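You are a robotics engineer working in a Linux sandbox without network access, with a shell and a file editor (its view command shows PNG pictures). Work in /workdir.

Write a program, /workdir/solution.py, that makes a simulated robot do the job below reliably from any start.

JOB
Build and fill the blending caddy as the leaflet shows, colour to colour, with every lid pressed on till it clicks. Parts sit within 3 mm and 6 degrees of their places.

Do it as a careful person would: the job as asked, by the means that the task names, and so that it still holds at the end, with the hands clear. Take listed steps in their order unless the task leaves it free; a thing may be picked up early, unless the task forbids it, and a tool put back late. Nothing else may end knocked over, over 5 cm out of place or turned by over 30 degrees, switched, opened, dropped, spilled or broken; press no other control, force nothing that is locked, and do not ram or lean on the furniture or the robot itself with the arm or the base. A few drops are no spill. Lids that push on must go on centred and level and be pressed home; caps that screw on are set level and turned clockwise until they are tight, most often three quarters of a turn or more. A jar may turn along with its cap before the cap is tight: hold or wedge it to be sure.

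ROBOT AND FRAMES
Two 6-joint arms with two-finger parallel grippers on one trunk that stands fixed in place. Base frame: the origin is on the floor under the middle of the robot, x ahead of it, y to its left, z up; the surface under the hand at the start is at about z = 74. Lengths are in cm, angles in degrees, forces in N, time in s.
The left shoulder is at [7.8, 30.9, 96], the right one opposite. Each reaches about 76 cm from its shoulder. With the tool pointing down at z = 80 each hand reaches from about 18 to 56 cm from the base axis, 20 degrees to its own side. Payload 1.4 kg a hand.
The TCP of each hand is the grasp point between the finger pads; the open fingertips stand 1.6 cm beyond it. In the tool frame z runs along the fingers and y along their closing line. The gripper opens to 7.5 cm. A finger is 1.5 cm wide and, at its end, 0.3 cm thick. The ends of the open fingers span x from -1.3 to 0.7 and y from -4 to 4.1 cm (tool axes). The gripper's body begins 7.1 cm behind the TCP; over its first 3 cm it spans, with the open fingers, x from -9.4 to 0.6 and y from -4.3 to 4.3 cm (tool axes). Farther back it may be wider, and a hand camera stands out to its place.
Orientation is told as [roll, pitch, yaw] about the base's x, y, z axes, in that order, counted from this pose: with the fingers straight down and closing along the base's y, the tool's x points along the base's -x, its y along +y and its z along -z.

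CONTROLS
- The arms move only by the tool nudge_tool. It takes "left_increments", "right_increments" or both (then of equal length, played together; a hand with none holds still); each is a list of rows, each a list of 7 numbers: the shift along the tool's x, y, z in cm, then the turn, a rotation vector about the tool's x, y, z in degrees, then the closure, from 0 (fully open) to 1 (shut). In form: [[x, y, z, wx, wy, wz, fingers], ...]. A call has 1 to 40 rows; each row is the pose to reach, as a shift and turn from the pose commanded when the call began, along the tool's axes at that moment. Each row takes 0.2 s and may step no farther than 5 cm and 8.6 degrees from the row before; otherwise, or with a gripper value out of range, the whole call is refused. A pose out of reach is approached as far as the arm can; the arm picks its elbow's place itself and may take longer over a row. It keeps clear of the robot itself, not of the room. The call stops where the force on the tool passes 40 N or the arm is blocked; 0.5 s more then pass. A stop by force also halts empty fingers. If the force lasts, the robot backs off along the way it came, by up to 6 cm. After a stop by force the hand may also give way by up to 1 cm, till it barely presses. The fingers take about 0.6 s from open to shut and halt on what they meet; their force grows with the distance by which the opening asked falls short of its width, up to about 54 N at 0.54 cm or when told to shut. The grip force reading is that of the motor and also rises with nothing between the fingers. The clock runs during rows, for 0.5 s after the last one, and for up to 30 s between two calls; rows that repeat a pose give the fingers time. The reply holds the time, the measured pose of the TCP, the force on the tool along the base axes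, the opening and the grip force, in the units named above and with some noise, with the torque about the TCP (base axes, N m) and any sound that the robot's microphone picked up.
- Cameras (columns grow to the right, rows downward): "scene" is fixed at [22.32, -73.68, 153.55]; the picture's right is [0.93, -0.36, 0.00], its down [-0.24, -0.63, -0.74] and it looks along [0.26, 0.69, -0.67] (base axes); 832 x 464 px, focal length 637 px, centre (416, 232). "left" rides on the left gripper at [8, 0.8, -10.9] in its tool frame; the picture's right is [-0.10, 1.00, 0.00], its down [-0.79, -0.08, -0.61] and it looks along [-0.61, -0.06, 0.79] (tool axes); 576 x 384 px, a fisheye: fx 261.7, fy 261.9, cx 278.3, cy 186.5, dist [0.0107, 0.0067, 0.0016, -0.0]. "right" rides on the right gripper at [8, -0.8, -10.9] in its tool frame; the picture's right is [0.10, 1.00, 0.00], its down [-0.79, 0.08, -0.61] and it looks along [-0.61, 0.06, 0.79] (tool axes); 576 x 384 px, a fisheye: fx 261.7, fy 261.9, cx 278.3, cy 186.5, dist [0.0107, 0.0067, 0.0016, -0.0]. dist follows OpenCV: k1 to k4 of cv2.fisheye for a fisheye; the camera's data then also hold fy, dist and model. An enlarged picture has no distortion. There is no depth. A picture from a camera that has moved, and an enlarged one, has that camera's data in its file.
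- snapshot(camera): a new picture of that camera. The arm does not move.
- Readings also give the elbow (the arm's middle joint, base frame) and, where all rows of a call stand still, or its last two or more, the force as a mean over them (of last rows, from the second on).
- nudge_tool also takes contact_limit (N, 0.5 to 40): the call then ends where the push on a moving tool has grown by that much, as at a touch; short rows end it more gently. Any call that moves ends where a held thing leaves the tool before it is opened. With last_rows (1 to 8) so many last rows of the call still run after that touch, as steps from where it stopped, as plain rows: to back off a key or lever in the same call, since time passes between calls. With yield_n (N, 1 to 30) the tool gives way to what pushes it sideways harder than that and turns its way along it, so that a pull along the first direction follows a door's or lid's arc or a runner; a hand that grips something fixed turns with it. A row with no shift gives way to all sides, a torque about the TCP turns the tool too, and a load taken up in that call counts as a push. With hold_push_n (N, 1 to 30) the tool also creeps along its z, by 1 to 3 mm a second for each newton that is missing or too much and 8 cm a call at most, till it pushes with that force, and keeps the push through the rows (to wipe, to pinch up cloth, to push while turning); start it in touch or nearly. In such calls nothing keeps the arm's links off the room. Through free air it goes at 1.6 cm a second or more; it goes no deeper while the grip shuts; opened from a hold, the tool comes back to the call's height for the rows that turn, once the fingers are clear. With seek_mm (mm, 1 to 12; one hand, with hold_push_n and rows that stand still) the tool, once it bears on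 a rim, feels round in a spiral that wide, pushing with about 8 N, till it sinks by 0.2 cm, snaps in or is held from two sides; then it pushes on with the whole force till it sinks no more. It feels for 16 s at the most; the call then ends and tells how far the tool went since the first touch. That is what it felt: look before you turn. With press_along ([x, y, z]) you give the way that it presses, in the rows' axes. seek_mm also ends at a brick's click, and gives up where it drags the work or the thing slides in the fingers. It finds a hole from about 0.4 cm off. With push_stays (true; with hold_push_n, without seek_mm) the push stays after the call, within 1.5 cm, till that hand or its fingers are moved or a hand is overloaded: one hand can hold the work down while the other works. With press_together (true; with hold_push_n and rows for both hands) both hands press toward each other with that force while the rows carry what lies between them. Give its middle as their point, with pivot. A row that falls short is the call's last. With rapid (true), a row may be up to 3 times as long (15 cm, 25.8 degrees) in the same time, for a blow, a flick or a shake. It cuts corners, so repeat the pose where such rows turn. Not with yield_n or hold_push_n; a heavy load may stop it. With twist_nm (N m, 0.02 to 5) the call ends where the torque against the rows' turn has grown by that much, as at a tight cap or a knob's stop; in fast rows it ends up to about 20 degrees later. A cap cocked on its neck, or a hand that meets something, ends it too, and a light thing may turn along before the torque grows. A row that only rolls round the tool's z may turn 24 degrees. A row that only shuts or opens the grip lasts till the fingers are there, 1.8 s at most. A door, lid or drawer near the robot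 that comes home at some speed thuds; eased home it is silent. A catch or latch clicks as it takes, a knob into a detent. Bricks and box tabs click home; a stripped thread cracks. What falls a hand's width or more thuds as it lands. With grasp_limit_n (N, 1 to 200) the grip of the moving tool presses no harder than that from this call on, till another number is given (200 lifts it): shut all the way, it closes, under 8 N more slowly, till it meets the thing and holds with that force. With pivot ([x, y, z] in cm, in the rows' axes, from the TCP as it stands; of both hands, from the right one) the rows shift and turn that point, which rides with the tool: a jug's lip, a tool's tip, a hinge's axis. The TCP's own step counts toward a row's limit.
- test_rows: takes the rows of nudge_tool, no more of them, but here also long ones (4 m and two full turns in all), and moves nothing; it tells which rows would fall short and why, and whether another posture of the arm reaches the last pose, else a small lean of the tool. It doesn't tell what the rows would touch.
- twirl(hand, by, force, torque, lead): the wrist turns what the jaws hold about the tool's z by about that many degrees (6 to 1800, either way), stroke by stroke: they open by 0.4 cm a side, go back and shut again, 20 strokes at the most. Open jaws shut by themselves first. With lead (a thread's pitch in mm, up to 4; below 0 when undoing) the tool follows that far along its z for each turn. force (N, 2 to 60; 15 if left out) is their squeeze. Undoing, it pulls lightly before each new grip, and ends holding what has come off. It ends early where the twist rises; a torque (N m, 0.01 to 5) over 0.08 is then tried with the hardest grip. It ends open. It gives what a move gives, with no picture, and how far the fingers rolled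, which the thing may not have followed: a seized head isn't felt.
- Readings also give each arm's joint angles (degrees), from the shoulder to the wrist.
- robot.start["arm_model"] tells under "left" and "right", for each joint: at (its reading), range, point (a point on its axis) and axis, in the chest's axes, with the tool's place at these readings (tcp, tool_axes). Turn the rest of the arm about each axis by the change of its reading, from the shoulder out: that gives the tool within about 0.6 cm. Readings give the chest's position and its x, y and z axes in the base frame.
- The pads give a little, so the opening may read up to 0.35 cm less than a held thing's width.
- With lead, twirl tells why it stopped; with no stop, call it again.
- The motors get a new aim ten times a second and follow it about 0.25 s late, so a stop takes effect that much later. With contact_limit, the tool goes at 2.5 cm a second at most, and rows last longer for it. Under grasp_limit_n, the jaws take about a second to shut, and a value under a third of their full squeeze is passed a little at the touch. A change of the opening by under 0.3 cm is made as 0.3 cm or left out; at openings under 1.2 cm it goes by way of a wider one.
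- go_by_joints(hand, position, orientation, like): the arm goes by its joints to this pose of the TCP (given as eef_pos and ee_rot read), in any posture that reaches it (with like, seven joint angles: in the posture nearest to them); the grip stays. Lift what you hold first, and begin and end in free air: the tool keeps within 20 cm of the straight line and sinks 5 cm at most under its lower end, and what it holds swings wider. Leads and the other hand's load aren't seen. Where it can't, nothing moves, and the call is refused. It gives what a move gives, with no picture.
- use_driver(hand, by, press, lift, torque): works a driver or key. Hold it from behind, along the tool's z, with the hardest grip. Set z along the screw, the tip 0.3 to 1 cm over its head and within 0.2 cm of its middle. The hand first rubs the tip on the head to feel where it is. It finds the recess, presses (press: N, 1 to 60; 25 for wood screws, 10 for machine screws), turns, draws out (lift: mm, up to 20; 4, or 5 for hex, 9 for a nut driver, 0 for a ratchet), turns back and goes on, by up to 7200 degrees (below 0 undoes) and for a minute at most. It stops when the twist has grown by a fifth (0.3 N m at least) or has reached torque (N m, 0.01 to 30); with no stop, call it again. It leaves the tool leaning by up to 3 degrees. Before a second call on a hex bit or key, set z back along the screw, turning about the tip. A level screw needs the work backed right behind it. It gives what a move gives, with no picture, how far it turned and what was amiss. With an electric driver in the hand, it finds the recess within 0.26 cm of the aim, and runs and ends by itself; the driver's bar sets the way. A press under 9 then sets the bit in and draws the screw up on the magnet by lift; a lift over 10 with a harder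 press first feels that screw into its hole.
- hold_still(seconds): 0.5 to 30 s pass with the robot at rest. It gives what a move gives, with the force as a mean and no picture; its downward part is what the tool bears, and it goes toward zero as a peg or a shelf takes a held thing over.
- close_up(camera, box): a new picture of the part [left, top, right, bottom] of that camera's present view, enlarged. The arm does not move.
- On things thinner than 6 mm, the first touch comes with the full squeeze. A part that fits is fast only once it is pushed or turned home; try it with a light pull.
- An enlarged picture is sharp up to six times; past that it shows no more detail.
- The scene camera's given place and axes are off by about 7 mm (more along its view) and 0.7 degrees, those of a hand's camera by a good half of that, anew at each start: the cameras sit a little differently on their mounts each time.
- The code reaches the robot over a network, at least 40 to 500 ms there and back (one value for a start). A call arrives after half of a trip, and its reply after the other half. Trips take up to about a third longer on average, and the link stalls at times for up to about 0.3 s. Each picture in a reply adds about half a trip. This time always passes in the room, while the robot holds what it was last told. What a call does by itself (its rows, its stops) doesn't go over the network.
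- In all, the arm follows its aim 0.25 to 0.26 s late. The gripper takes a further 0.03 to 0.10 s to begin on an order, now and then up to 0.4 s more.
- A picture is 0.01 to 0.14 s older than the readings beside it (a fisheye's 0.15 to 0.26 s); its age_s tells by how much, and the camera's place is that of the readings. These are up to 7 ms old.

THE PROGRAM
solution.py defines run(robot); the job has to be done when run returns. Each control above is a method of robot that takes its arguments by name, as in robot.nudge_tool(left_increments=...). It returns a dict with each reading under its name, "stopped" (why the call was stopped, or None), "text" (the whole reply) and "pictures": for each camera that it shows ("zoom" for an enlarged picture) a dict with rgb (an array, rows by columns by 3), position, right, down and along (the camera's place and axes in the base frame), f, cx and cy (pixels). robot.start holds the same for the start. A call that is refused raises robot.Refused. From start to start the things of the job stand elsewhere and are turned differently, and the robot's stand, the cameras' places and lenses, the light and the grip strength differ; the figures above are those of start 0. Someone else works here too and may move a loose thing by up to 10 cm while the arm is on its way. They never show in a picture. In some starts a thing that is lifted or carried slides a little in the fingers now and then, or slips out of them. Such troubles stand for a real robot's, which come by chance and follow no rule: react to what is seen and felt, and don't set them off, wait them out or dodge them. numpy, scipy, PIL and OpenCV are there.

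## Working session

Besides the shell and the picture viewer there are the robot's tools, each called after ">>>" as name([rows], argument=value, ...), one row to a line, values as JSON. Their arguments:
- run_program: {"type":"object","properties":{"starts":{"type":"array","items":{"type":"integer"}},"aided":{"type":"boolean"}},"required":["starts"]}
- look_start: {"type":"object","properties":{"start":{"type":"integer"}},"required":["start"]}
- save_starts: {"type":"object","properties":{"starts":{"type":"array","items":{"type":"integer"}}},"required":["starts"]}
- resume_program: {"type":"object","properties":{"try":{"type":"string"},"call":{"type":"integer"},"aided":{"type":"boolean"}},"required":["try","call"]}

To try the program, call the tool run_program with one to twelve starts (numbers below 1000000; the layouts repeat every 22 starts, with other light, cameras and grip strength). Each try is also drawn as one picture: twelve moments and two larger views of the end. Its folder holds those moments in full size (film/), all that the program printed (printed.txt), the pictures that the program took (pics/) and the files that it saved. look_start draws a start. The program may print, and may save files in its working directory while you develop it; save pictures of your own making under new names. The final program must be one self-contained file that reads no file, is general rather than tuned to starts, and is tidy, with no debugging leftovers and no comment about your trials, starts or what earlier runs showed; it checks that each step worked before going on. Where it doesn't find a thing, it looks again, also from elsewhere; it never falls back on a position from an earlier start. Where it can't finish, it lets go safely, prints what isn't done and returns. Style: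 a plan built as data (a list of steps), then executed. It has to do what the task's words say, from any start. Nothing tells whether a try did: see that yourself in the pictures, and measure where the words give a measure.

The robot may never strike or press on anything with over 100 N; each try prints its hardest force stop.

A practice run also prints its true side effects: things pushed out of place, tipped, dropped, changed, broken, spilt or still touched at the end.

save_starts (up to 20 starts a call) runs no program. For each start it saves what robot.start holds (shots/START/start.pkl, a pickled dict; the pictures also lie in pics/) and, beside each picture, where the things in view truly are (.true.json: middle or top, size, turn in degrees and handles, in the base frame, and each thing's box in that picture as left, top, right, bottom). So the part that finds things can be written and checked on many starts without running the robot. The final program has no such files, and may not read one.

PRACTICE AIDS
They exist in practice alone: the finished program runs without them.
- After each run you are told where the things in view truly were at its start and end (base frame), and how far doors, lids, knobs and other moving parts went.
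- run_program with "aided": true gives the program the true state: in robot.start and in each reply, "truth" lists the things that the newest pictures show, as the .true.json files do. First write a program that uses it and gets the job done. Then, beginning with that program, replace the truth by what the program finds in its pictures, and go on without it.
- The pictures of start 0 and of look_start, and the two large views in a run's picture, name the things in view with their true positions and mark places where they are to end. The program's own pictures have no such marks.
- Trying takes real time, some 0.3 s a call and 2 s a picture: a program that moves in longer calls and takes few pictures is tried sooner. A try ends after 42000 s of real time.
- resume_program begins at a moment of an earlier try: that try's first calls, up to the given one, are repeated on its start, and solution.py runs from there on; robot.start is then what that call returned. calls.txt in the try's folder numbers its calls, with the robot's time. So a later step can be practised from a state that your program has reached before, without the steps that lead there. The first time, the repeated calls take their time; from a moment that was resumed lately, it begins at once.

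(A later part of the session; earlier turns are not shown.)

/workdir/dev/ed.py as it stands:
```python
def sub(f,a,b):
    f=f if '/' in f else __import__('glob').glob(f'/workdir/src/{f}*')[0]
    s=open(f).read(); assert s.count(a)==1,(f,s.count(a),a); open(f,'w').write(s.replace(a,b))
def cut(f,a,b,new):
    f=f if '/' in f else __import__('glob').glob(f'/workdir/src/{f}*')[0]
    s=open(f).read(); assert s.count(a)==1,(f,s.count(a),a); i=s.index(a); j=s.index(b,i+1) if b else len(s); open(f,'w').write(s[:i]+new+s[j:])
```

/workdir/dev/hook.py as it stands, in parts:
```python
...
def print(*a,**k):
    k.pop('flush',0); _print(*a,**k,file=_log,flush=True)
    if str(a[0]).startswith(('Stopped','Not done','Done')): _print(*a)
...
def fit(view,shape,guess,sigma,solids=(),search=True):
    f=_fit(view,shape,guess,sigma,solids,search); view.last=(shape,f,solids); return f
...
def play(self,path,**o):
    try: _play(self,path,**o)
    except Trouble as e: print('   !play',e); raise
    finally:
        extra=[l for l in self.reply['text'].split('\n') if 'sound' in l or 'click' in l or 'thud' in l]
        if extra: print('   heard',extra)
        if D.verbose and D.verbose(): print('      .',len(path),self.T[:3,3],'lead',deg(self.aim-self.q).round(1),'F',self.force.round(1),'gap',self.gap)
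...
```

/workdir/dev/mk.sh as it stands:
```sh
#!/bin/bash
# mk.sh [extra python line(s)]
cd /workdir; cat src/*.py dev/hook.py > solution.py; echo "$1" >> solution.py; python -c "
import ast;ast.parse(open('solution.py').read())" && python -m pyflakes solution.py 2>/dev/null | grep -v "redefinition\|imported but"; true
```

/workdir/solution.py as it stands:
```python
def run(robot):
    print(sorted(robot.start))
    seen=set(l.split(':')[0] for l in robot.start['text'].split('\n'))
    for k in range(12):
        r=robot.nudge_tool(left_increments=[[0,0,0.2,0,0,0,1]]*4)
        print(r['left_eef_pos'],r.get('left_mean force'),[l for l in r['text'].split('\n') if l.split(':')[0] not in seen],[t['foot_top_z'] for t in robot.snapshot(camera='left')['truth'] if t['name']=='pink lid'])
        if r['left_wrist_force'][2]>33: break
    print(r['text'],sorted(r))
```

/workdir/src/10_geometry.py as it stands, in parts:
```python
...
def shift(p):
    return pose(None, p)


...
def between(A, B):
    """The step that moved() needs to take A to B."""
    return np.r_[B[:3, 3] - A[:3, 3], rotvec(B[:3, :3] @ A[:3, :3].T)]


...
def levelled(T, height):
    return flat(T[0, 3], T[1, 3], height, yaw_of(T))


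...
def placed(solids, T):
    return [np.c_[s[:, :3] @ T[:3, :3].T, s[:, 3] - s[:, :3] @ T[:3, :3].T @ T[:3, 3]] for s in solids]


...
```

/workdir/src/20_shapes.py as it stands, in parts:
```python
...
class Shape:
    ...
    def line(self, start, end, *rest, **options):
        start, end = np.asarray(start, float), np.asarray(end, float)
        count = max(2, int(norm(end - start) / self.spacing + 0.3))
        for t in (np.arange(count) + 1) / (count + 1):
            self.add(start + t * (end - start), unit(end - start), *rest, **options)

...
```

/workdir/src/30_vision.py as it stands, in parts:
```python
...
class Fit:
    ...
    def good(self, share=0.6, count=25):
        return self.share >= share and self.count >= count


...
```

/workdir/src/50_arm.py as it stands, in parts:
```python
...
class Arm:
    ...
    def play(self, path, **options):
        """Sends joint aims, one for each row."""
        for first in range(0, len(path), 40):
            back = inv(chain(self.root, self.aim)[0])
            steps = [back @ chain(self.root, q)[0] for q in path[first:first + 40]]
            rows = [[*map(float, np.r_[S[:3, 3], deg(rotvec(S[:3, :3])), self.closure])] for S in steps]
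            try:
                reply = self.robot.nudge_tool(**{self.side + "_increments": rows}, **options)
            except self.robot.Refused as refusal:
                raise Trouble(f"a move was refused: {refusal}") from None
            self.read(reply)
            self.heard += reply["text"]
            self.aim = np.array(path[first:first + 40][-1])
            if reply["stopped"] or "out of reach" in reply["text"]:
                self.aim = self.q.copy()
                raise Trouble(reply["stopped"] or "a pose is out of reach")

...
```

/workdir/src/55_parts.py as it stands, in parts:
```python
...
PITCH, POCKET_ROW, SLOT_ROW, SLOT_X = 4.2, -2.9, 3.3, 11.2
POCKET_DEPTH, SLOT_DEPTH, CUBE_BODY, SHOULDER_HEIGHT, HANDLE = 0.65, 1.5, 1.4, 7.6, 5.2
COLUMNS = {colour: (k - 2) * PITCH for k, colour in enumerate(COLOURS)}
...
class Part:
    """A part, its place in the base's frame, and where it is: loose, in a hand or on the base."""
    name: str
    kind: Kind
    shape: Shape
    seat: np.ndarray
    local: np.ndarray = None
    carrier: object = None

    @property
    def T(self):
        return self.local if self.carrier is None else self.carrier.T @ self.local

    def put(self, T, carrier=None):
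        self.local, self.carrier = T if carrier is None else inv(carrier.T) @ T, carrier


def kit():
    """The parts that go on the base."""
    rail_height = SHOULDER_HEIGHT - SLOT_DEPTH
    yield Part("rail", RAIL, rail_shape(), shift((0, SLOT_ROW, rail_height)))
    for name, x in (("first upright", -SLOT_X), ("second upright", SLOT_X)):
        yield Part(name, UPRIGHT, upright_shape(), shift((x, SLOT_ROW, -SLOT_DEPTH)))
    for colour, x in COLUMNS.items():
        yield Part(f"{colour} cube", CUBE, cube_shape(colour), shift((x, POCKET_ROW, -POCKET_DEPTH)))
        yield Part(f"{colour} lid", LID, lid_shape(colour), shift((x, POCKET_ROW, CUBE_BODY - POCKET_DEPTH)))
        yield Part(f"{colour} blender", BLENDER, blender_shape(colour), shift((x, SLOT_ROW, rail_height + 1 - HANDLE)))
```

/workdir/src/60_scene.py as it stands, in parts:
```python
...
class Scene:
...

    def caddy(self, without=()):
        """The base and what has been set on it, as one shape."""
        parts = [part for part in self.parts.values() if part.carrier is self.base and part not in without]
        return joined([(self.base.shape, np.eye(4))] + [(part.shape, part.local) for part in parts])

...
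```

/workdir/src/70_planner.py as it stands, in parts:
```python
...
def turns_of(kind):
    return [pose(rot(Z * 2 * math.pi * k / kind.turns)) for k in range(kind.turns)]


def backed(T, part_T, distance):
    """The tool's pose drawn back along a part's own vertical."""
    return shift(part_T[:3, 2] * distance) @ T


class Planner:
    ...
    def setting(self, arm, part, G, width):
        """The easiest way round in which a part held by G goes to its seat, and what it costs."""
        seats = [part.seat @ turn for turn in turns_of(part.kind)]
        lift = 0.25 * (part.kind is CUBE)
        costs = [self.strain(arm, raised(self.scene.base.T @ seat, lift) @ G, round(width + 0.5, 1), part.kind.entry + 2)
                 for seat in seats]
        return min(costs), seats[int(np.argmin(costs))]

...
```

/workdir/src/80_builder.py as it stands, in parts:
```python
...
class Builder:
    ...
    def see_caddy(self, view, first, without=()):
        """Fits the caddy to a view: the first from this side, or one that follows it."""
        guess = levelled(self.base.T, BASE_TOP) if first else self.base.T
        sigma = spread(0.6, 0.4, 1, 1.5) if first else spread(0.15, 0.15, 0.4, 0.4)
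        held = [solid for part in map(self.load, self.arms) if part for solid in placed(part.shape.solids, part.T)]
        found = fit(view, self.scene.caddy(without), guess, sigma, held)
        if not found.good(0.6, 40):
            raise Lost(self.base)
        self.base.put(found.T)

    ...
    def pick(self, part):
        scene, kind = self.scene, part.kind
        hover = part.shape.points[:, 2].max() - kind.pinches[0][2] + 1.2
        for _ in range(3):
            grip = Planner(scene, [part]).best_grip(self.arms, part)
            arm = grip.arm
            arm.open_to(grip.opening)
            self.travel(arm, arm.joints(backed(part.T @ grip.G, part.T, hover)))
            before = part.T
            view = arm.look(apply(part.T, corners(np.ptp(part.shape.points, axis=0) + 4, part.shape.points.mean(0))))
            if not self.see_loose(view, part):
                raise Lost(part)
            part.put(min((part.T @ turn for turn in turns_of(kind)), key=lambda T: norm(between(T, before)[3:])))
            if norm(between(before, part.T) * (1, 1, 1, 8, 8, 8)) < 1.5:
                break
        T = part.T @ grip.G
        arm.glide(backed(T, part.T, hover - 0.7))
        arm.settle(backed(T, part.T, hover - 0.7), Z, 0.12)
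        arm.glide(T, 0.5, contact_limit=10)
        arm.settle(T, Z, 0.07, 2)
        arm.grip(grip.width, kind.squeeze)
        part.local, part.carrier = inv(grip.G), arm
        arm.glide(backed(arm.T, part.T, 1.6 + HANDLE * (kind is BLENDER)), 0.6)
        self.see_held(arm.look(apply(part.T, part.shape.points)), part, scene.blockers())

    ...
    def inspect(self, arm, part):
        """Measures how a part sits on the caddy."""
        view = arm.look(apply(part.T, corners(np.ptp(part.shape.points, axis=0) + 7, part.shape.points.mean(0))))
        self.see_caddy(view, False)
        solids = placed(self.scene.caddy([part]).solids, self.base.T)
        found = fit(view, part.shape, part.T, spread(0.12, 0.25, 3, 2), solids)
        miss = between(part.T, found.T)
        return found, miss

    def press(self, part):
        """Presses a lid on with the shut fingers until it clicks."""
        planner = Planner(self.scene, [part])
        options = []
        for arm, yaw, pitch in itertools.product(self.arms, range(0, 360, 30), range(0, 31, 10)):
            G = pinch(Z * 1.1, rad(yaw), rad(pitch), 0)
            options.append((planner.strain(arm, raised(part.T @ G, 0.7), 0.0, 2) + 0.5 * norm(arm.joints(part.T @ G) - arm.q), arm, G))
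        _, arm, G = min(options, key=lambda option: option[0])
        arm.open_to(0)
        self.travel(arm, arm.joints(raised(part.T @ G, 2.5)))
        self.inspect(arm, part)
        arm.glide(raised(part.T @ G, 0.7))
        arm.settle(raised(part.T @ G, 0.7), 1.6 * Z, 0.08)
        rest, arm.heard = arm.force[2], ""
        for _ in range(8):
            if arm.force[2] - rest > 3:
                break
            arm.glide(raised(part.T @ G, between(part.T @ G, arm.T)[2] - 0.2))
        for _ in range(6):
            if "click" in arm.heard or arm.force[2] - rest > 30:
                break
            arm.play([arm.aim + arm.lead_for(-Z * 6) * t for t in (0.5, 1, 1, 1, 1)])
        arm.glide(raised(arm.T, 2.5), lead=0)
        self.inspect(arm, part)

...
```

>>> resume_program(try="015_start4", call=137, aided=true)

```text
start 4: the program ran to its end; ended at 317 s after 24 calls; force stops 0; side effects: bc pink lid is still touched; picture: runs/016_start4/film.png
truly, at the start (base frame, cm): caddy base middle [49.6, -3.7, 75.0], turned -97.0 degrees; pink ink cube middle [51.5, 36.9, 75.9], turned -68.0 degrees; pink mini blender middle [57.3, -43.5, 80.0], turned -97.0 degrees; orange ink cube middle [38.5, 29.6, 75.9], turned -10.0 degrees; orange mini blender middle [59.1, -29.8, 80.0], turned -97.0 degrees; yellow ink cube middle [41.9, 15.5, 75.9], turned -113.0 degrees; yellow mini blender middle [56.7, -48.1, 80.0], turned -97.0 degrees; teal ink cube middle [44.5, 35.5, 75.9], turned -163.0 degrees; teal mini blender middle [58.5, -34.4, 80.0], turned -97.0 degrees; purple ink cube middle [34.5, 23.9, 75.5], turned 18.0 degrees; purple mini blender middle [57.9, -38.9, 80.0], turned -97.0 degrees; wooden upright middle [49.7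, -31.8, 79.3], turned -97.0 degrees; wooden upright middle [48.2, -43.7, 79.3], turned -97.0 degrees; tool rail middle [40.7, -36.7, 76.2], turned -97.0 degrees; pink lid middle [54.1, 15.1, 75.4], turned -130.0 degrees; orange lid middle [37.0, 38.0, 75.1], turned 106.0 degrees
truly, at the end (base frame, cm): caddy base middle [33.0, -4.1, 75.0], turned -92.0 degrees; pink ink cube middle [30.3, 4.3, 76.4], turned -92.0 degrees; pink mini blender middle [57.3, -43.5, 80.0], turned -97.0 degrees; orange ink cube middle [38.5, 29.6, 75.9], turned -10.0 degrees; orange mini blender middle [59.1, -29.8, 80.0], turned -97.0 degrees; yellow ink cube middle [41.9, 15.5, 75.9], turned -113.0 degrees; yellow mini blender middle [56.7, -48.1, 80.0], turned -97.0 degrees; teal ink cube middle [44.5, 35.5, 75.9], turned -163.0 degrees; teal mini blender middle [58.5, -34.4, 80.0], turned -97.0 degrees; purple ink cube middle [34.5, 23.9, 75.5], turned 18.0 degrees; purple mini blender middle [57.9, -38.9, 80.0], turned -97.0 degrees; wooden upright middle [49.7, -31.8, 79.3], turned -97.0 degrees; wooden upright middle [48.2, -43.7, 79.3], turned -97.0 degrees; tool rail middle [40.7, -36.7, 76.2], turned -97.0 degrees; pink lid middle [30.3, 4.3, 77.4], turned -2.0 degrees; orange lid middle [37.0, 38.1, 75.1], turned 106.0 degrees
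['arm_model', 'chest axes', 'chest position', "left joints allow a turn about the tool's z of", 'left_ee_rot', 'left_eef_pos', 'left_elbow', 'left_finger_gap', 'left_grasp_force', 'left_joint angles', 'left_mean force', 'left_wrist_force', 'left_wrist_torque', 'pictures', 'right_ee_rot', 'right_eef_pos', 'right_elbow', 'right_finger_gap', 'right_grasp_force', 'right_joint angles', 'right_mean force', 'right_wrist_force', 'right_wrist_torque', 'stopped', 't', 'text', 'truth']
[30.29, 4.26, 79.87] [-0.19, 0.66, 2.23] [] [[76.9, 78.0]]
[30.24, 4.25, 79.82] [1.64, -0.04, 8.36] [] [[76.9, 78.0]]
[30.2, 4.27, 79.8] [0.17, 1.61, 10.5] [] [[76.9, 78.0]]
[30.13, 4.21, 79.72] [1.72, 0.83, 14.81] [] [[76.9, 78.0]]
[30.13, 4.23, 79.69] [2.29, 0.6, 18.76] [] [[76.9, 78.0]]
[30.14, 4.24, 79.57] [2.42, 1.14, 21.49] ['heard: snap'] [[76.8, 77.9]]
[30.09, 4.29, 79.52] [2.89, 1.0, 23.33] [] [[76.8, 77.9]]
[29.97, 4.39, 79.44] [3.02, 1.45, 26.04] [] [[76.8, 77.9]]
[29.94, 4.42, 79.3] [3.82, 1.8, 29.59] [] [[76.8, 77.9]]
[29.84, 4.46, 79.17] [4.02, 1.42, 30.58] [] [[76.8, 77.9]]
[29.83, 4.45, 79.08] [3.75, 1.96, 31.22] [] [[76.8, 77.9]]
[29.83, 4.47, 79.05] [4.26, 1.54, 33.51] [] [[76.8, 77.9]]
t: 316.1
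left_eef_pos: [29.83, 4.47, 79.05]
left_ee_rot: [-0.9, 3.3, -4.4]
left_wrist_force: [3.7, 1.8, 33.2]
left_mean force: [4.26, 1.54, 33.51]
left_wrist_torque: [0.04, -0.13, 0.02]
left_finger_gap: 0.0
left_grasp_force: 41.1
left_joint angles: [41.3, 37.9, 0.0, 99.8, 44.5, 87.3, 36.9]
left_elbow: [19.7, 17.99, 116.78]
right_eef_pos: [28.26, -45.72, 99.72]
right_ee_rot: [0.0, -10.2, -35.0]
right_wrist_force: [0.6, 0.2, 0.4]
right_mean force: [-0.06, 0.13, -0.08]
right_wrist_torque: [-0.02, 0.03, 0.03]
right_finger_gap: 6.16
right_grasp_force: 0.1
right_joint angles: [-35.2, 0.3, 0.0, 99.5, 70.0, 90.0, -0.2]
right_elbow: [7.79, -31.2, 122.4]
left joints allow a turn about the tool's z of: [160.0, -80.0]
chest position: [-0.03, 0.0, 96.0]
chest axes: [[1.0, 0.0, 0.0003], [0.0, 1.0, 0.0], [-0.0003, 0.0, 1.0]] ['chest axes', 'chest position', "left joints allow a turn about the tool's z of", 'left_ee_rot', 'left_eef_pos', 'left_elbow', 'left_finger_gap', 'left_grasp_force', 'left_joint angles', 'left_mean force', 'left_wrist_force', 'left_wrist_torque', 'pictures', 'right_ee_rot', 'right_eef_pos', 'right_elbow', 'right_finger_gap', 'right_grasp_force', 'right_joint angles', 'right_mean force', 'right_wrist_force', 'right_wrist_torque', 'stopped', 't', 'text', 'truth']
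```

```bash
cd /workdir/dev; python - <<'E'
from ed import *
sub('55','0.65, 1.5, 1.4, 7.6, 5.2','0.6, 1.3, 1.4, 7.6, 5.2')
sub('55','''    seat: np.ndarray
    local''','''    seat: np.ndarray
    support: str = ""
    local''')
sub('55','''shift((x, POCKET_ROW, CUBE_BODY - POCKET_DEPTH)))''','''shift((x, POCKET_ROW, CUBE_BODY - POCKET_DEPTH)),
                   f"{colour} cube")''')
sub('55','''shift((x, SLOT_ROW, rail_height + 1 - HANDLE)))''','''shift((x, SLOT_ROW, rail_height + 1 - HANDLE)),
                   "rail")''')
sub('55','''    """A part, its place in the base's frame, and where it is: loose, in a hand or on the base."""''','''    """A part, its seat in the base's frame, what bears it there, and where it is: loose, in a hand or on the base."""''')
sub('60','''    def caddy(self''','''    def seat_of(self, part):
        """A part's seat in the base's frame, moved along with the part that is to bear it."""
        support = self.parts.get(part.support)
        if support is None or support.carrier is not self.base:
            return part.seat
        return levelled(support.local, 0) @ inv(levelled(support.seat, 0)) @ part.seat

    def caddy(self''')
sub('70','seats = [part.seat @ turn','seats = [self.scene.seat_of(part) @ turn')
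sub('70','''def backed(''','''def nearest_turn(kind, T, like):
    """Of the poses that look the same as T, the one that is nearest to another."""
    return min((T @ turn for turn in turns_of(kind)), key=lambda U: norm(between(U, like)[3:]))


def backed(''')
sub('80','part.put(min((part.T @ turn for turn in turns_of(kind)), key=lambda T: norm(between(T, before)[3:])))','part.put(nearest_turn(kind, part.T, before))')
sub('80','''        held = [solid for part in map(self.load, self.arms) if part for solid in placed(part.shape.solids, part.T)]
        found = fit(view, self.scene.caddy(without), guess, sigma, held)''','''        others = [part for part in (*map(self.load, self.arms), *without) if part]
        found = fit(view, self.scene.caddy(without), guess, sigma,
                    [solid for part in others for solid in placed(part.shape.solids, part.T)])''')
sub('80','''        self.see_caddy(view, False)
        solids''','''        self.see_caddy(view, False, [part])
        solids''')
sub('80','''        miss = between(part.T, found.T)
''','''        miss = between(part.T, found.T)
        if found.good():
            part.put(nearest_turn(part.kind, found.T, self.base.T @ part.seat), self.base)
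''')
sub('80','''if "click" in arm.heard or''','''if "snap" in arm.heard or''')
sub('50','''self.heard += reply["text"]''','''self.heard += "".join(line for line in reply["text"].splitlines() if line.startswith("heard"))''')
sub('/workdir/dev/hook.py',"if 'sound' in l or 'click' in l or 'thud' in l]","if l.startswith('heard')]")
sub('80','''        for _ in range(6):
            if "snap"''','''        print("   touch", between(part.T @ G, arm.T), arm.force)
        for _ in range(6):
            if "snap"''')
E
./mk.sh "D.verbose=lambda:_in('lower') and not _in('travel')
PLAN=[PLAN[k] for k in (0,1,12,13,14,15,19)]"
```

```text
(no output)
```

>>> run_program(starts=[1,6,9], aided=true)

```text
start 1: the program ran to its end; ended at 128 s after 64 calls; force stops 0; side effects: bc cheek0 is still touched; picture: runs/017_start1/film.png
truly, at the start (base frame, cm): caddy base middle [50.0, 13.2, 75.0], turned -160.0 degrees; pink ink cube middle [46.7, 37.0, 75.9], turned 12.0 degrees; pink mini blender middle [57.5, -19.5, 80.0], turned -99.0 degrees; orange ink cube middle [50.0, 43.6, 75.9], turned -133.0 degrees; orange mini blender middle [59.7, -5.9, 80.0], turned -99.0 degrees; yellow ink cube middle [60.9, 42.1, 75.9], turned -110.0 degrees; yellow mini blender middle [56.7, -24.1, 80.0], turned -99.0 degrees; teal ink cube middle [41.8, 30.7, 75.9], turned -14.0 degrees; teal mini blender middle [59.0, -10.4, 80.0], turned -99.0 degrees; purple ink cube middle [39.7, 39.6, 75.9], turned -75.0 degrees; purple mini blender middle [58.2, -15.0, 80.0], turned -99.0 degrees; wooden upright middle [50.3, -7.6, 79.3], turned -99.0 degrees; wooden upright middle [48.4, -19.4, 79.3], turned -99.0 degrees; tool rail middle [41.2, -12.1, 76.2], turned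 -99.0 degrees; pink lid middle [56.7, 31.0, 75.4], turned -97.0 degrees; orange lid middle [58.7, 47.8, 75.4], turned 96.0 degrees
truly, at the end (base frame, cm): caddy base middle [41.8, 10.9, 75.0], turned -175.0 degrees; pink ink cube middle [46.7, 37.0, 75.9], turned 12.0 degrees; pink mini blender middle [57.5, -19.5, 80.0], turned -99.0 degrees; orange ink cube middle [50.0, 43.6, 75.9], turned -133.0 degrees; orange mini blender middle [59.7, -5.9, 80.0], turned -99.0 degrees; yellow ink cube middle [60.9, 42.1, 75.9], turned -110.0 degrees; yellow mini blender middle [56.7, -24.1, 80.0], turned -99.0 degrees; teal ink cube middle [41.8, 30.7, 75.9], turned -14.0 degrees; teal mini blender middle [59.0, -10.4, 80.0], turned -99.0 degrees; purple ink cube middle [39.7, 39.6, 75.9], turned -75.0 degrees; purple mini blender middle [58.2, -15.0, 80.0], turned -99.0 degrees; wooden upright middle [50.0, 7.4, 81.6], turned -177.0 degrees; wooden upright middle [48.4, -19.4, 79.3], turned -99.0 degrees; tool rail middle [41.2, -12.1, 76.2], turned -99.0 degrees; pink lid middle [56.7, 31.0, 75.4], turned -97.0 degrees; orange lid middle [58.7, 47.8, 75.4], turned 96.0 degrees
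Stopped: the base is not where it was. Not done: stand the first upright in its slot; stand the second upright in its slot; lay the rail on the uprights; hang the pink blender in the rail; hang the purple blender in the rail

start 6: the program ran to its end; ended at 217 s after 98 calls; force stops 0; side effects: bc cheek1 is still touched; picture: runs/017_start6/film.png
truly, at the start (base frame, cm): caddy base middle [48.7, 11.6, 75.0], turned -90.0 degrees; pink ink cube middle [43.0, 37.3, 75.9], turned -86.0 degrees; pink mini blender middle [51.5, -20.9, 80.0], turned -90.0 degrees; orange ink cube middle [30.1, 49.5, 75.7], turned 121.0 degrees; orange mini blender middle [51.5, -7.1, 80.0], turned -90.0 degrees; yellow ink cube middle [42.0, 31.7, 75.9], turned -83.0 degrees; yellow mini blender middle [51.5, -25.5, 80.0], turned -90.0 degrees; teal ink cube middle [55.9, 35.6, 75.7], turned 45.0 degrees; teal mini blender middle [51.5, -11.7, 80.0], turned -90.0 degrees; purple ink cube middle [40.4, 44.7, 75.9], turned -110.0 degrees; purple mini blender middle [51.5, -16.3, 80.0], turned -90.0 degrees; wooden upright middle [42.5, -10.3, 79.3], turned -90.0 degrees; wooden upright middle [42.5, -22.3, 79.3], turned -90.0 degrees; tool rail middle [34.2, -16.3, 76.2], turned -90.0 degrees; pink lid middle [53.8, 28.9, 75.4], turned 137.0 degrees; orange lid middle [31.5, 27.4, 75.1], turned 166.0 degrees
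truly, at the end (base frame, cm): caddy base middle [28.9, 10.8, 75.0], turned -84.0 degrees; pink ink cube middle [43.0, 37.3, 75.9], turned -86.0 degrees; pink mini blender middle [51.5, -20.9, 80.0], turned -90.0 degrees; orange ink cube middle [30.1, 49.5, 75.7], turned 121.0 degrees; orange mini blender middle [51.5, -7.1, 80.0], turned -90.0 degrees; yellow ink cube middle [42.0, 31.7, 75.9], turned -83.0 degrees; yellow mini blender middle [51.5, -25.5, 80.0], turned -90.0 degrees; teal ink cube middle [55.9, 35.6, 75.7], turned 45.0 degrees; teal mini blender middle [51.5, -11.7, 80.0], turned -90.0 degrees; purple ink cube middle [40.4, 44.7, 75.9], turned -110.0 degrees; purple mini blender middle [51.5, -16.3, 80.0], turned -90.0 degrees; wooden upright middle [42.5, -10.3, 79.3], turned -90.0 degrees; wooden upright middle [30.9, 22.3, 79.1], turned -83.0 degrees; tool rail middle [34.2, -16.3, 76.2], turned -90.0 degrees; pink lid middle [53.8, 28.9, 75.4], turned 137.0 degrees; orange lid middle [31.5, 27.4, 75.1], turned 166.0 degrees
Stopped: the base is not where it was. Not done: stand the first upright in its slot; stand the second upright in its slot; lay the rail on the uprights; hang the pink blender in the rail; hang the purple blender in the rail

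start 9: the program ran to its end; ended at 314 s after 173 calls; force stops 0; side effects: bc pink tool is still touched; picture: runs/017_start9/film.png
truly, at the start (base frame, cm): caddy base middle [50.9, -1.8, 75.0], turned -165.0 degrees; pink ink cube middle [45.4, 17.3, 75.9], turned 2.0 degrees; pink mini blender middle [54.9, -44.1, 80.0], turned -109.0 degrees; orange ink cube middle [43.8, 33.2, 75.9], turned -23.0 degrees; orange mini blender middle [59.3, -31.0, 80.0], turned -109.0 degrees; yellow ink cube middle [60.2, 23.0, 75.5], turned -93.0 degrees; yellow mini blender middle [53.4, -48.4, 80.0], turned -109.0 degrees; teal ink cube middle [38.6, 16.0, 75.9], turned -95.0 degrees; teal mini blender middle [57.9, -35.3, 80.0], turned -109.0 degrees; purple ink cube middle [54.3, 26.4, 75.9], turned 82.0 degrees; purple mini blender middle [56.4, -39.7, 80.0], turned -109.0 degrees; wooden upright middle [49.8, -31.1, 79.3], turned -109.0 degrees; wooden upright middle [45.9, -42.5, 79.3], turned -109.0 degrees; tool rail middle [40.0, -34.1, 76.2], turned -109.0 degrees; pink lid middle [53.7, 12.9, 75.4], turned 172.0 degrees; orange lid middle [59.7, 29.9, 75.2], turned -91.0 degrees
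truly, at the end (base frame, cm): caddy base middle [38.8, -0.2, 75.0], turned -178.0 degrees; pink ink cube middle [45.4, 17.3, 75.9], turned 2.0 degrees; pink mini blender middle [54.8, -43.9, 86.3], turned -108.0 degrees; orange ink cube middle [43.8, 33.2, 75.9], turned -23.0 degrees; orange mini blender middle [59.3, -31.0, 80.0], turned -109.0 degrees; yellow ink cube middle [60.2, 23.0, 75.5], turned -93.0 degrees; yellow mini blender middle [53.4, -48.4, 80.0], turned -109.0 degrees; teal ink cube middle [38.6, 16.0, 75.9], turned -95.0 degrees; teal mini blender middle [57.9, -35.3, 80.0], turned -109.0 degrees; purple ink cube middle [54.3, 26.4, 75.9], turned 82.0 degrees; purple mini blender middle [56.4, -39.7, 80.0], turned -109.0 degrees; wooden upright middle [50.1, -3.1, 79.1], turned -178.0 degrees; wooden upright middle [27.7, -3.9, 79.1], turned 2.0 degrees; tool rail middle [38.8, -3.5, 82.8], turned -178.0 degrees; pink lid middle [53.7, 12.9, 75.4], turned 172.0 degrees; orange lid middle [59.7, 29.9, 75.2], turned -91.0 degrees
Stopped: the pink blender is not seen in the hand. Not done: hang the pink blender in the rail; hang the purple blender in the rail
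```

```bash
cd /workdir; for d in runs/017*; do echo == $d; grep -v '^      \.' $d/log.txt; done
```

```text
== runs/017_start1
drag  t=40 real=92
    v17 caddy 0.97/442 [0.0 0.6 1.0|-0.9 0.3 -0.0]
   !play stopped in row 5 (left hand): the held thing left the tool; the commanded pose is now the measured one
Sliding the base: stopped in row 5 (left hand): the held thing left the tool; the commanded pose is now the measured one.
pick first upright t=101 real=149
   grip left pitch 30 width 0.98 open 2.4 cost 3.0 at [49.62 -8.33 75.02] tilt 1
    v18 loose 0.92/138 [-3.1 2.2 3.8|0.6 0.3 -0.8]
    v19 held 0.90/95 [1.2 0.8 -0.5|-0.6 0.6 0.1]
insert first upright t=123 real=174
    v20 held 0.97/104 [1.0 0.0 -0.5|0.1 0.4 0.2]
    v20 caddy 0.27/19 [-0.3 -5.8 1.8|-0.0 0.3 1.1]
Stopped: the base is not where it was. Not done: stand the first upright in its slot; stand the second upright in its slot; lay the rail on the uprights; hang the pink blender in the rail; hang the purple blender in the rail
== runs/017_start6
drag  t=54 real=95
    v17 caddy 0.98/443 [1.0 -1.1 1.1|0.2 0.2 -0.1]
    v18 caddy 0.98/452 [5.2 -0.1 1.6|-0.0 0.5 0.3]
pick first upright t=129 real=168
   grip right pitch 30 width 4.39 open 5.8 cost 2.4 at [ 42.65 -23.03  74.99] tilt 1
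    v19 loose 0.83/144 [2.0 2.0 -1.9|-0.4 0.5 -0.1]
    v20 held 0.88/132 [1.9 -0.5 -3.3|1.0 2.2 0.4]
insert first upright t=156 real=194
    v21 held 0.94/148 [0.7 0.3 6.4|-0.7 -3.3 -0.4]
    v21 caddy 0.93/89 [-0.8 4.9 3.2|1.1 0.4 0.3]
   line [2.3 -1.5 22.5|-0.1 2.2 0.7]  TRUE [ 4.59 -2.61 22.  ] yaw 1 tilt 2
    v22 held 0.95/151 [0.6 0.2 0.0|-0.2 -0.2 -0.2]
    v22 caddy 0.88/52 [-2.1 0.5 0.3|-0.0 0.0 0.3]
   line [1.2 2.4 15.6|-0.2 0.1 -0.1]  TRUE [ 2.02  1.69 16.  ] yaw 0 tilt 0
    v23 held 0.93/147 [-0.8 -0.1 -0.2|0.1 -0.1 -0.1]
    v23 caddy 0.87/52 [-0.3 0.3 -0.0|0.0 0.0 0.1]
   line [-2.8 1.6 13.2|0.5 0.7 0.0]  TRUE [-2.16  0.11 13.  ] yaw 1 tilt 1
    v24 held 0.95/116 [0.2 -0.2 -0.0|0.1 -0.1 -0.1]
    v24 caddy 0.83/38 [-0.1 -0.1 -0.3|-0.1 0.1 -0.0]
Stopped: the base is not where it was. Not done: stand the first upright in its slot; stand the second upright in its slot; lay the rail on the uprights; hang the pink blender in the rail; hang the purple blender in the rail
== runs/017_start9
drag  t=41 real=95
    v17 caddy 0.95/458 [-0.1 0.5 -0.2|-0.4 -0.2 -0.0]
    v18 caddy 0.96/462 [2.2 1.1 0.4|-0.4 -0.1 1.0]
pick first upright t=109 real=158
   grip right pitch 15 width 4.39 open 5.8 cost 1.1 at [ 49.55 -32.28  74.74] tilt 1
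    v19 loose 0.94/157 [-4.6 5.0 0.0|1.0 0.7 -1.0]
    v20 held 0.95/151 [2.8 -0.0 -0.9|-0.7 0.5 0.2]
insert first upright t=133 real=182
    v21 held 0.95/149 [0.9 1.4 -0.5|-0.1 -0.2 0.2]
    v21 caddy 0.98/80 [0.1 3.5 0.7|0.5 -0.2 0.1]
   line [0.9 -0.2 32.6|-0.0 0.2 0.6]  TRUE [ 2.08 -0.14 33.  ] yaw 1 tilt 0
    v22 held 0.94/147 [-0.1 0.0 0.0|-0.0 0.0 -0.2]
    v22 caddy 0.98/57 [0.7 -0.4 0.1|0.1 -0.0 -0.1]
   line [0.4 -0.9 17.9|0.1 -0.0 0.0]  TRUE [ 1.05 -1.11 18.  ] yaw 0 tilt 0
    v23 held 0.93/110 [-0.1 -0.0 -0.1|0.1 -0.2 0.1]
    v23 caddy 0.99/43 [-0.9 0.4 -0.6|0.1 0.1 0.1]
   line [-0.3 0.4 0.2|0.1 0.2 -0.1]  TRUE [ 1.12  0.89 -0.  ] yaw 0 tilt 0
    v24 caddy 1.00/170 [0.8 -0.1 2.3|0.3 -0.1 0.0]
   inspect 0.98/127 [0.3 -0.3 -0.2|-0.2 0.3 -0.3]  TRUE [ 0.12  0.93 -0.  ] yaw 0 tilt 0
pick second upright t=167 real=231
   grip right pitch 5 width 0.98 open 2.4 cost 0.6 at [ 44.72 -43.18  75.02] tilt 1
    v25 loose 0.95/150 [1.2 -0.5 -1.8|-0.7 -0.6 0.2]
    v26 held 0.98/99 [1.9 -0.2 -0.0|0.4 1.0 0.2]
insert second upright t=192 real=260
    v27 held 0.94/101 [-1.8 -0.8 -0.6|-0.1 -0.3 -0.1]
    v27 caddy 0.94/139 [-0.9 0.4 -1.4|0.5 0.8 0.3]
   line [-0.6 -1.0 33.9|0.6 0.7 -0.6]  TRUE [ 0.19 -0.9  34.  ] yaw -1 tilt 1
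    v28 held 0.94/103 [0.3 -0.2 -0.0|0.1 0.0 -0.0]
    v28 caddy 0.98/129 [1.5 -1.7 0.1|0.1 0.1 -0.2]
   line [1.4 -1.6 16.9|-0.1 0.2 0.2]  TRUE [ 2.19 -0.97 17.  ] yaw 0 tilt 1
    v29 held 0.85/58 [-0.0 0.1 0.0|-0.2 0.0 -0.2]
    v29 caddy 0.88/90 [-0.6 0.7 -0.3|0.0 0.1 0.3]
   line [0.5 0.2 0.4|-0.0 -0.1 -0.1]  TRUE [ 0.26  1.1  -0.  ] yaw 0 tilt 1
    v30 caddy 0.93/204 [-0.2 1.0 1.1|-0.1 -0.1 -0.0]
   inspect 0.90/81 [-0.2 -0.1 -0.2|-0.6 -0.2 -0.0]  TRUE [ 0.22  0.1  -0.  ] yaw 0 tilt 0
pick rail t=226 real=314
   grip right pitch -0 width 4.19 open 5.6 cost 0.8 at [ 39.12 -34.86  75.62] tilt 1
    v31 loose 0.99/337 [-0.3 -0.4 0.8|0.1 0.4 -0.1]
    v32 held 0.93/217 [-0.9 -0.2 -0.7|-0.2 -0.1 0.1]
insert rail t=246 real=334
    v33 held 0.89/213 [1.0 0.5 -0.3|0.4 0.0 -0.1]
    v33 caddy 1.00/300 [-2.2 -0.4 0.4|-0.6 -0.3 -0.1]
   line [-2.2 0.3 30.9|-0.3 0.2 0.8]  TRUE [-1.85  0.08 30.  ] yaw 1 tilt 1
    v34 held 0.93/219 [-0.2 0.2 -0.1|0.3 0.1 0.1]
    v34 caddy 1.00/298 [1.0 -0.2 0.6|0.1 -0.1 0.0]
   line [0.6 -0.8 15.2|0.4 -0.1 -0.3]  TRUE [ 1.12 -1.02 15.  ] yaw -1 tilt 1
    v35 held 0.93/225 [0.5 -0.0 -0.1|0.2 0.1 -0.0]
    v35 caddy 0.99/324 [-0.0 -0.6 -1.8|0.1 0.1 -0.1]
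   line [0.9 -0.2 1.1|0.3 -0.2 0.1]  TRUE [ 1.15 -0.02 -0.  ] yaw 0 tilt 1
    v36 caddy 0.96/376 [-0.2 0.4 2.1|0.1 -0.1 0.0]
   inspect 0.95/328 [-0.4 0.4 0.6|0.4 0.3 0.1]  TRUE [ 1.15 -0.02 -0.  ] yaw 0 tilt 0
pick pink blender t=289 real=393
   grip right pitch 20 width 2.45 open 3.9 cost 1.9 at [ 53.83 -44.88  76.22] tilt 1
    v37 loose 0.78/81 [-0.8 0.2 1.0|-1.2 -0.4 30.3]
    v38 held 0.57/92 [-1.0 -0.7 2.0|0.7 -0.6 -0.2]
Stopped: the pink blender is not seen in the hand. Not done: hang the pink blender in the rail; hang the purple blender in the rail
```

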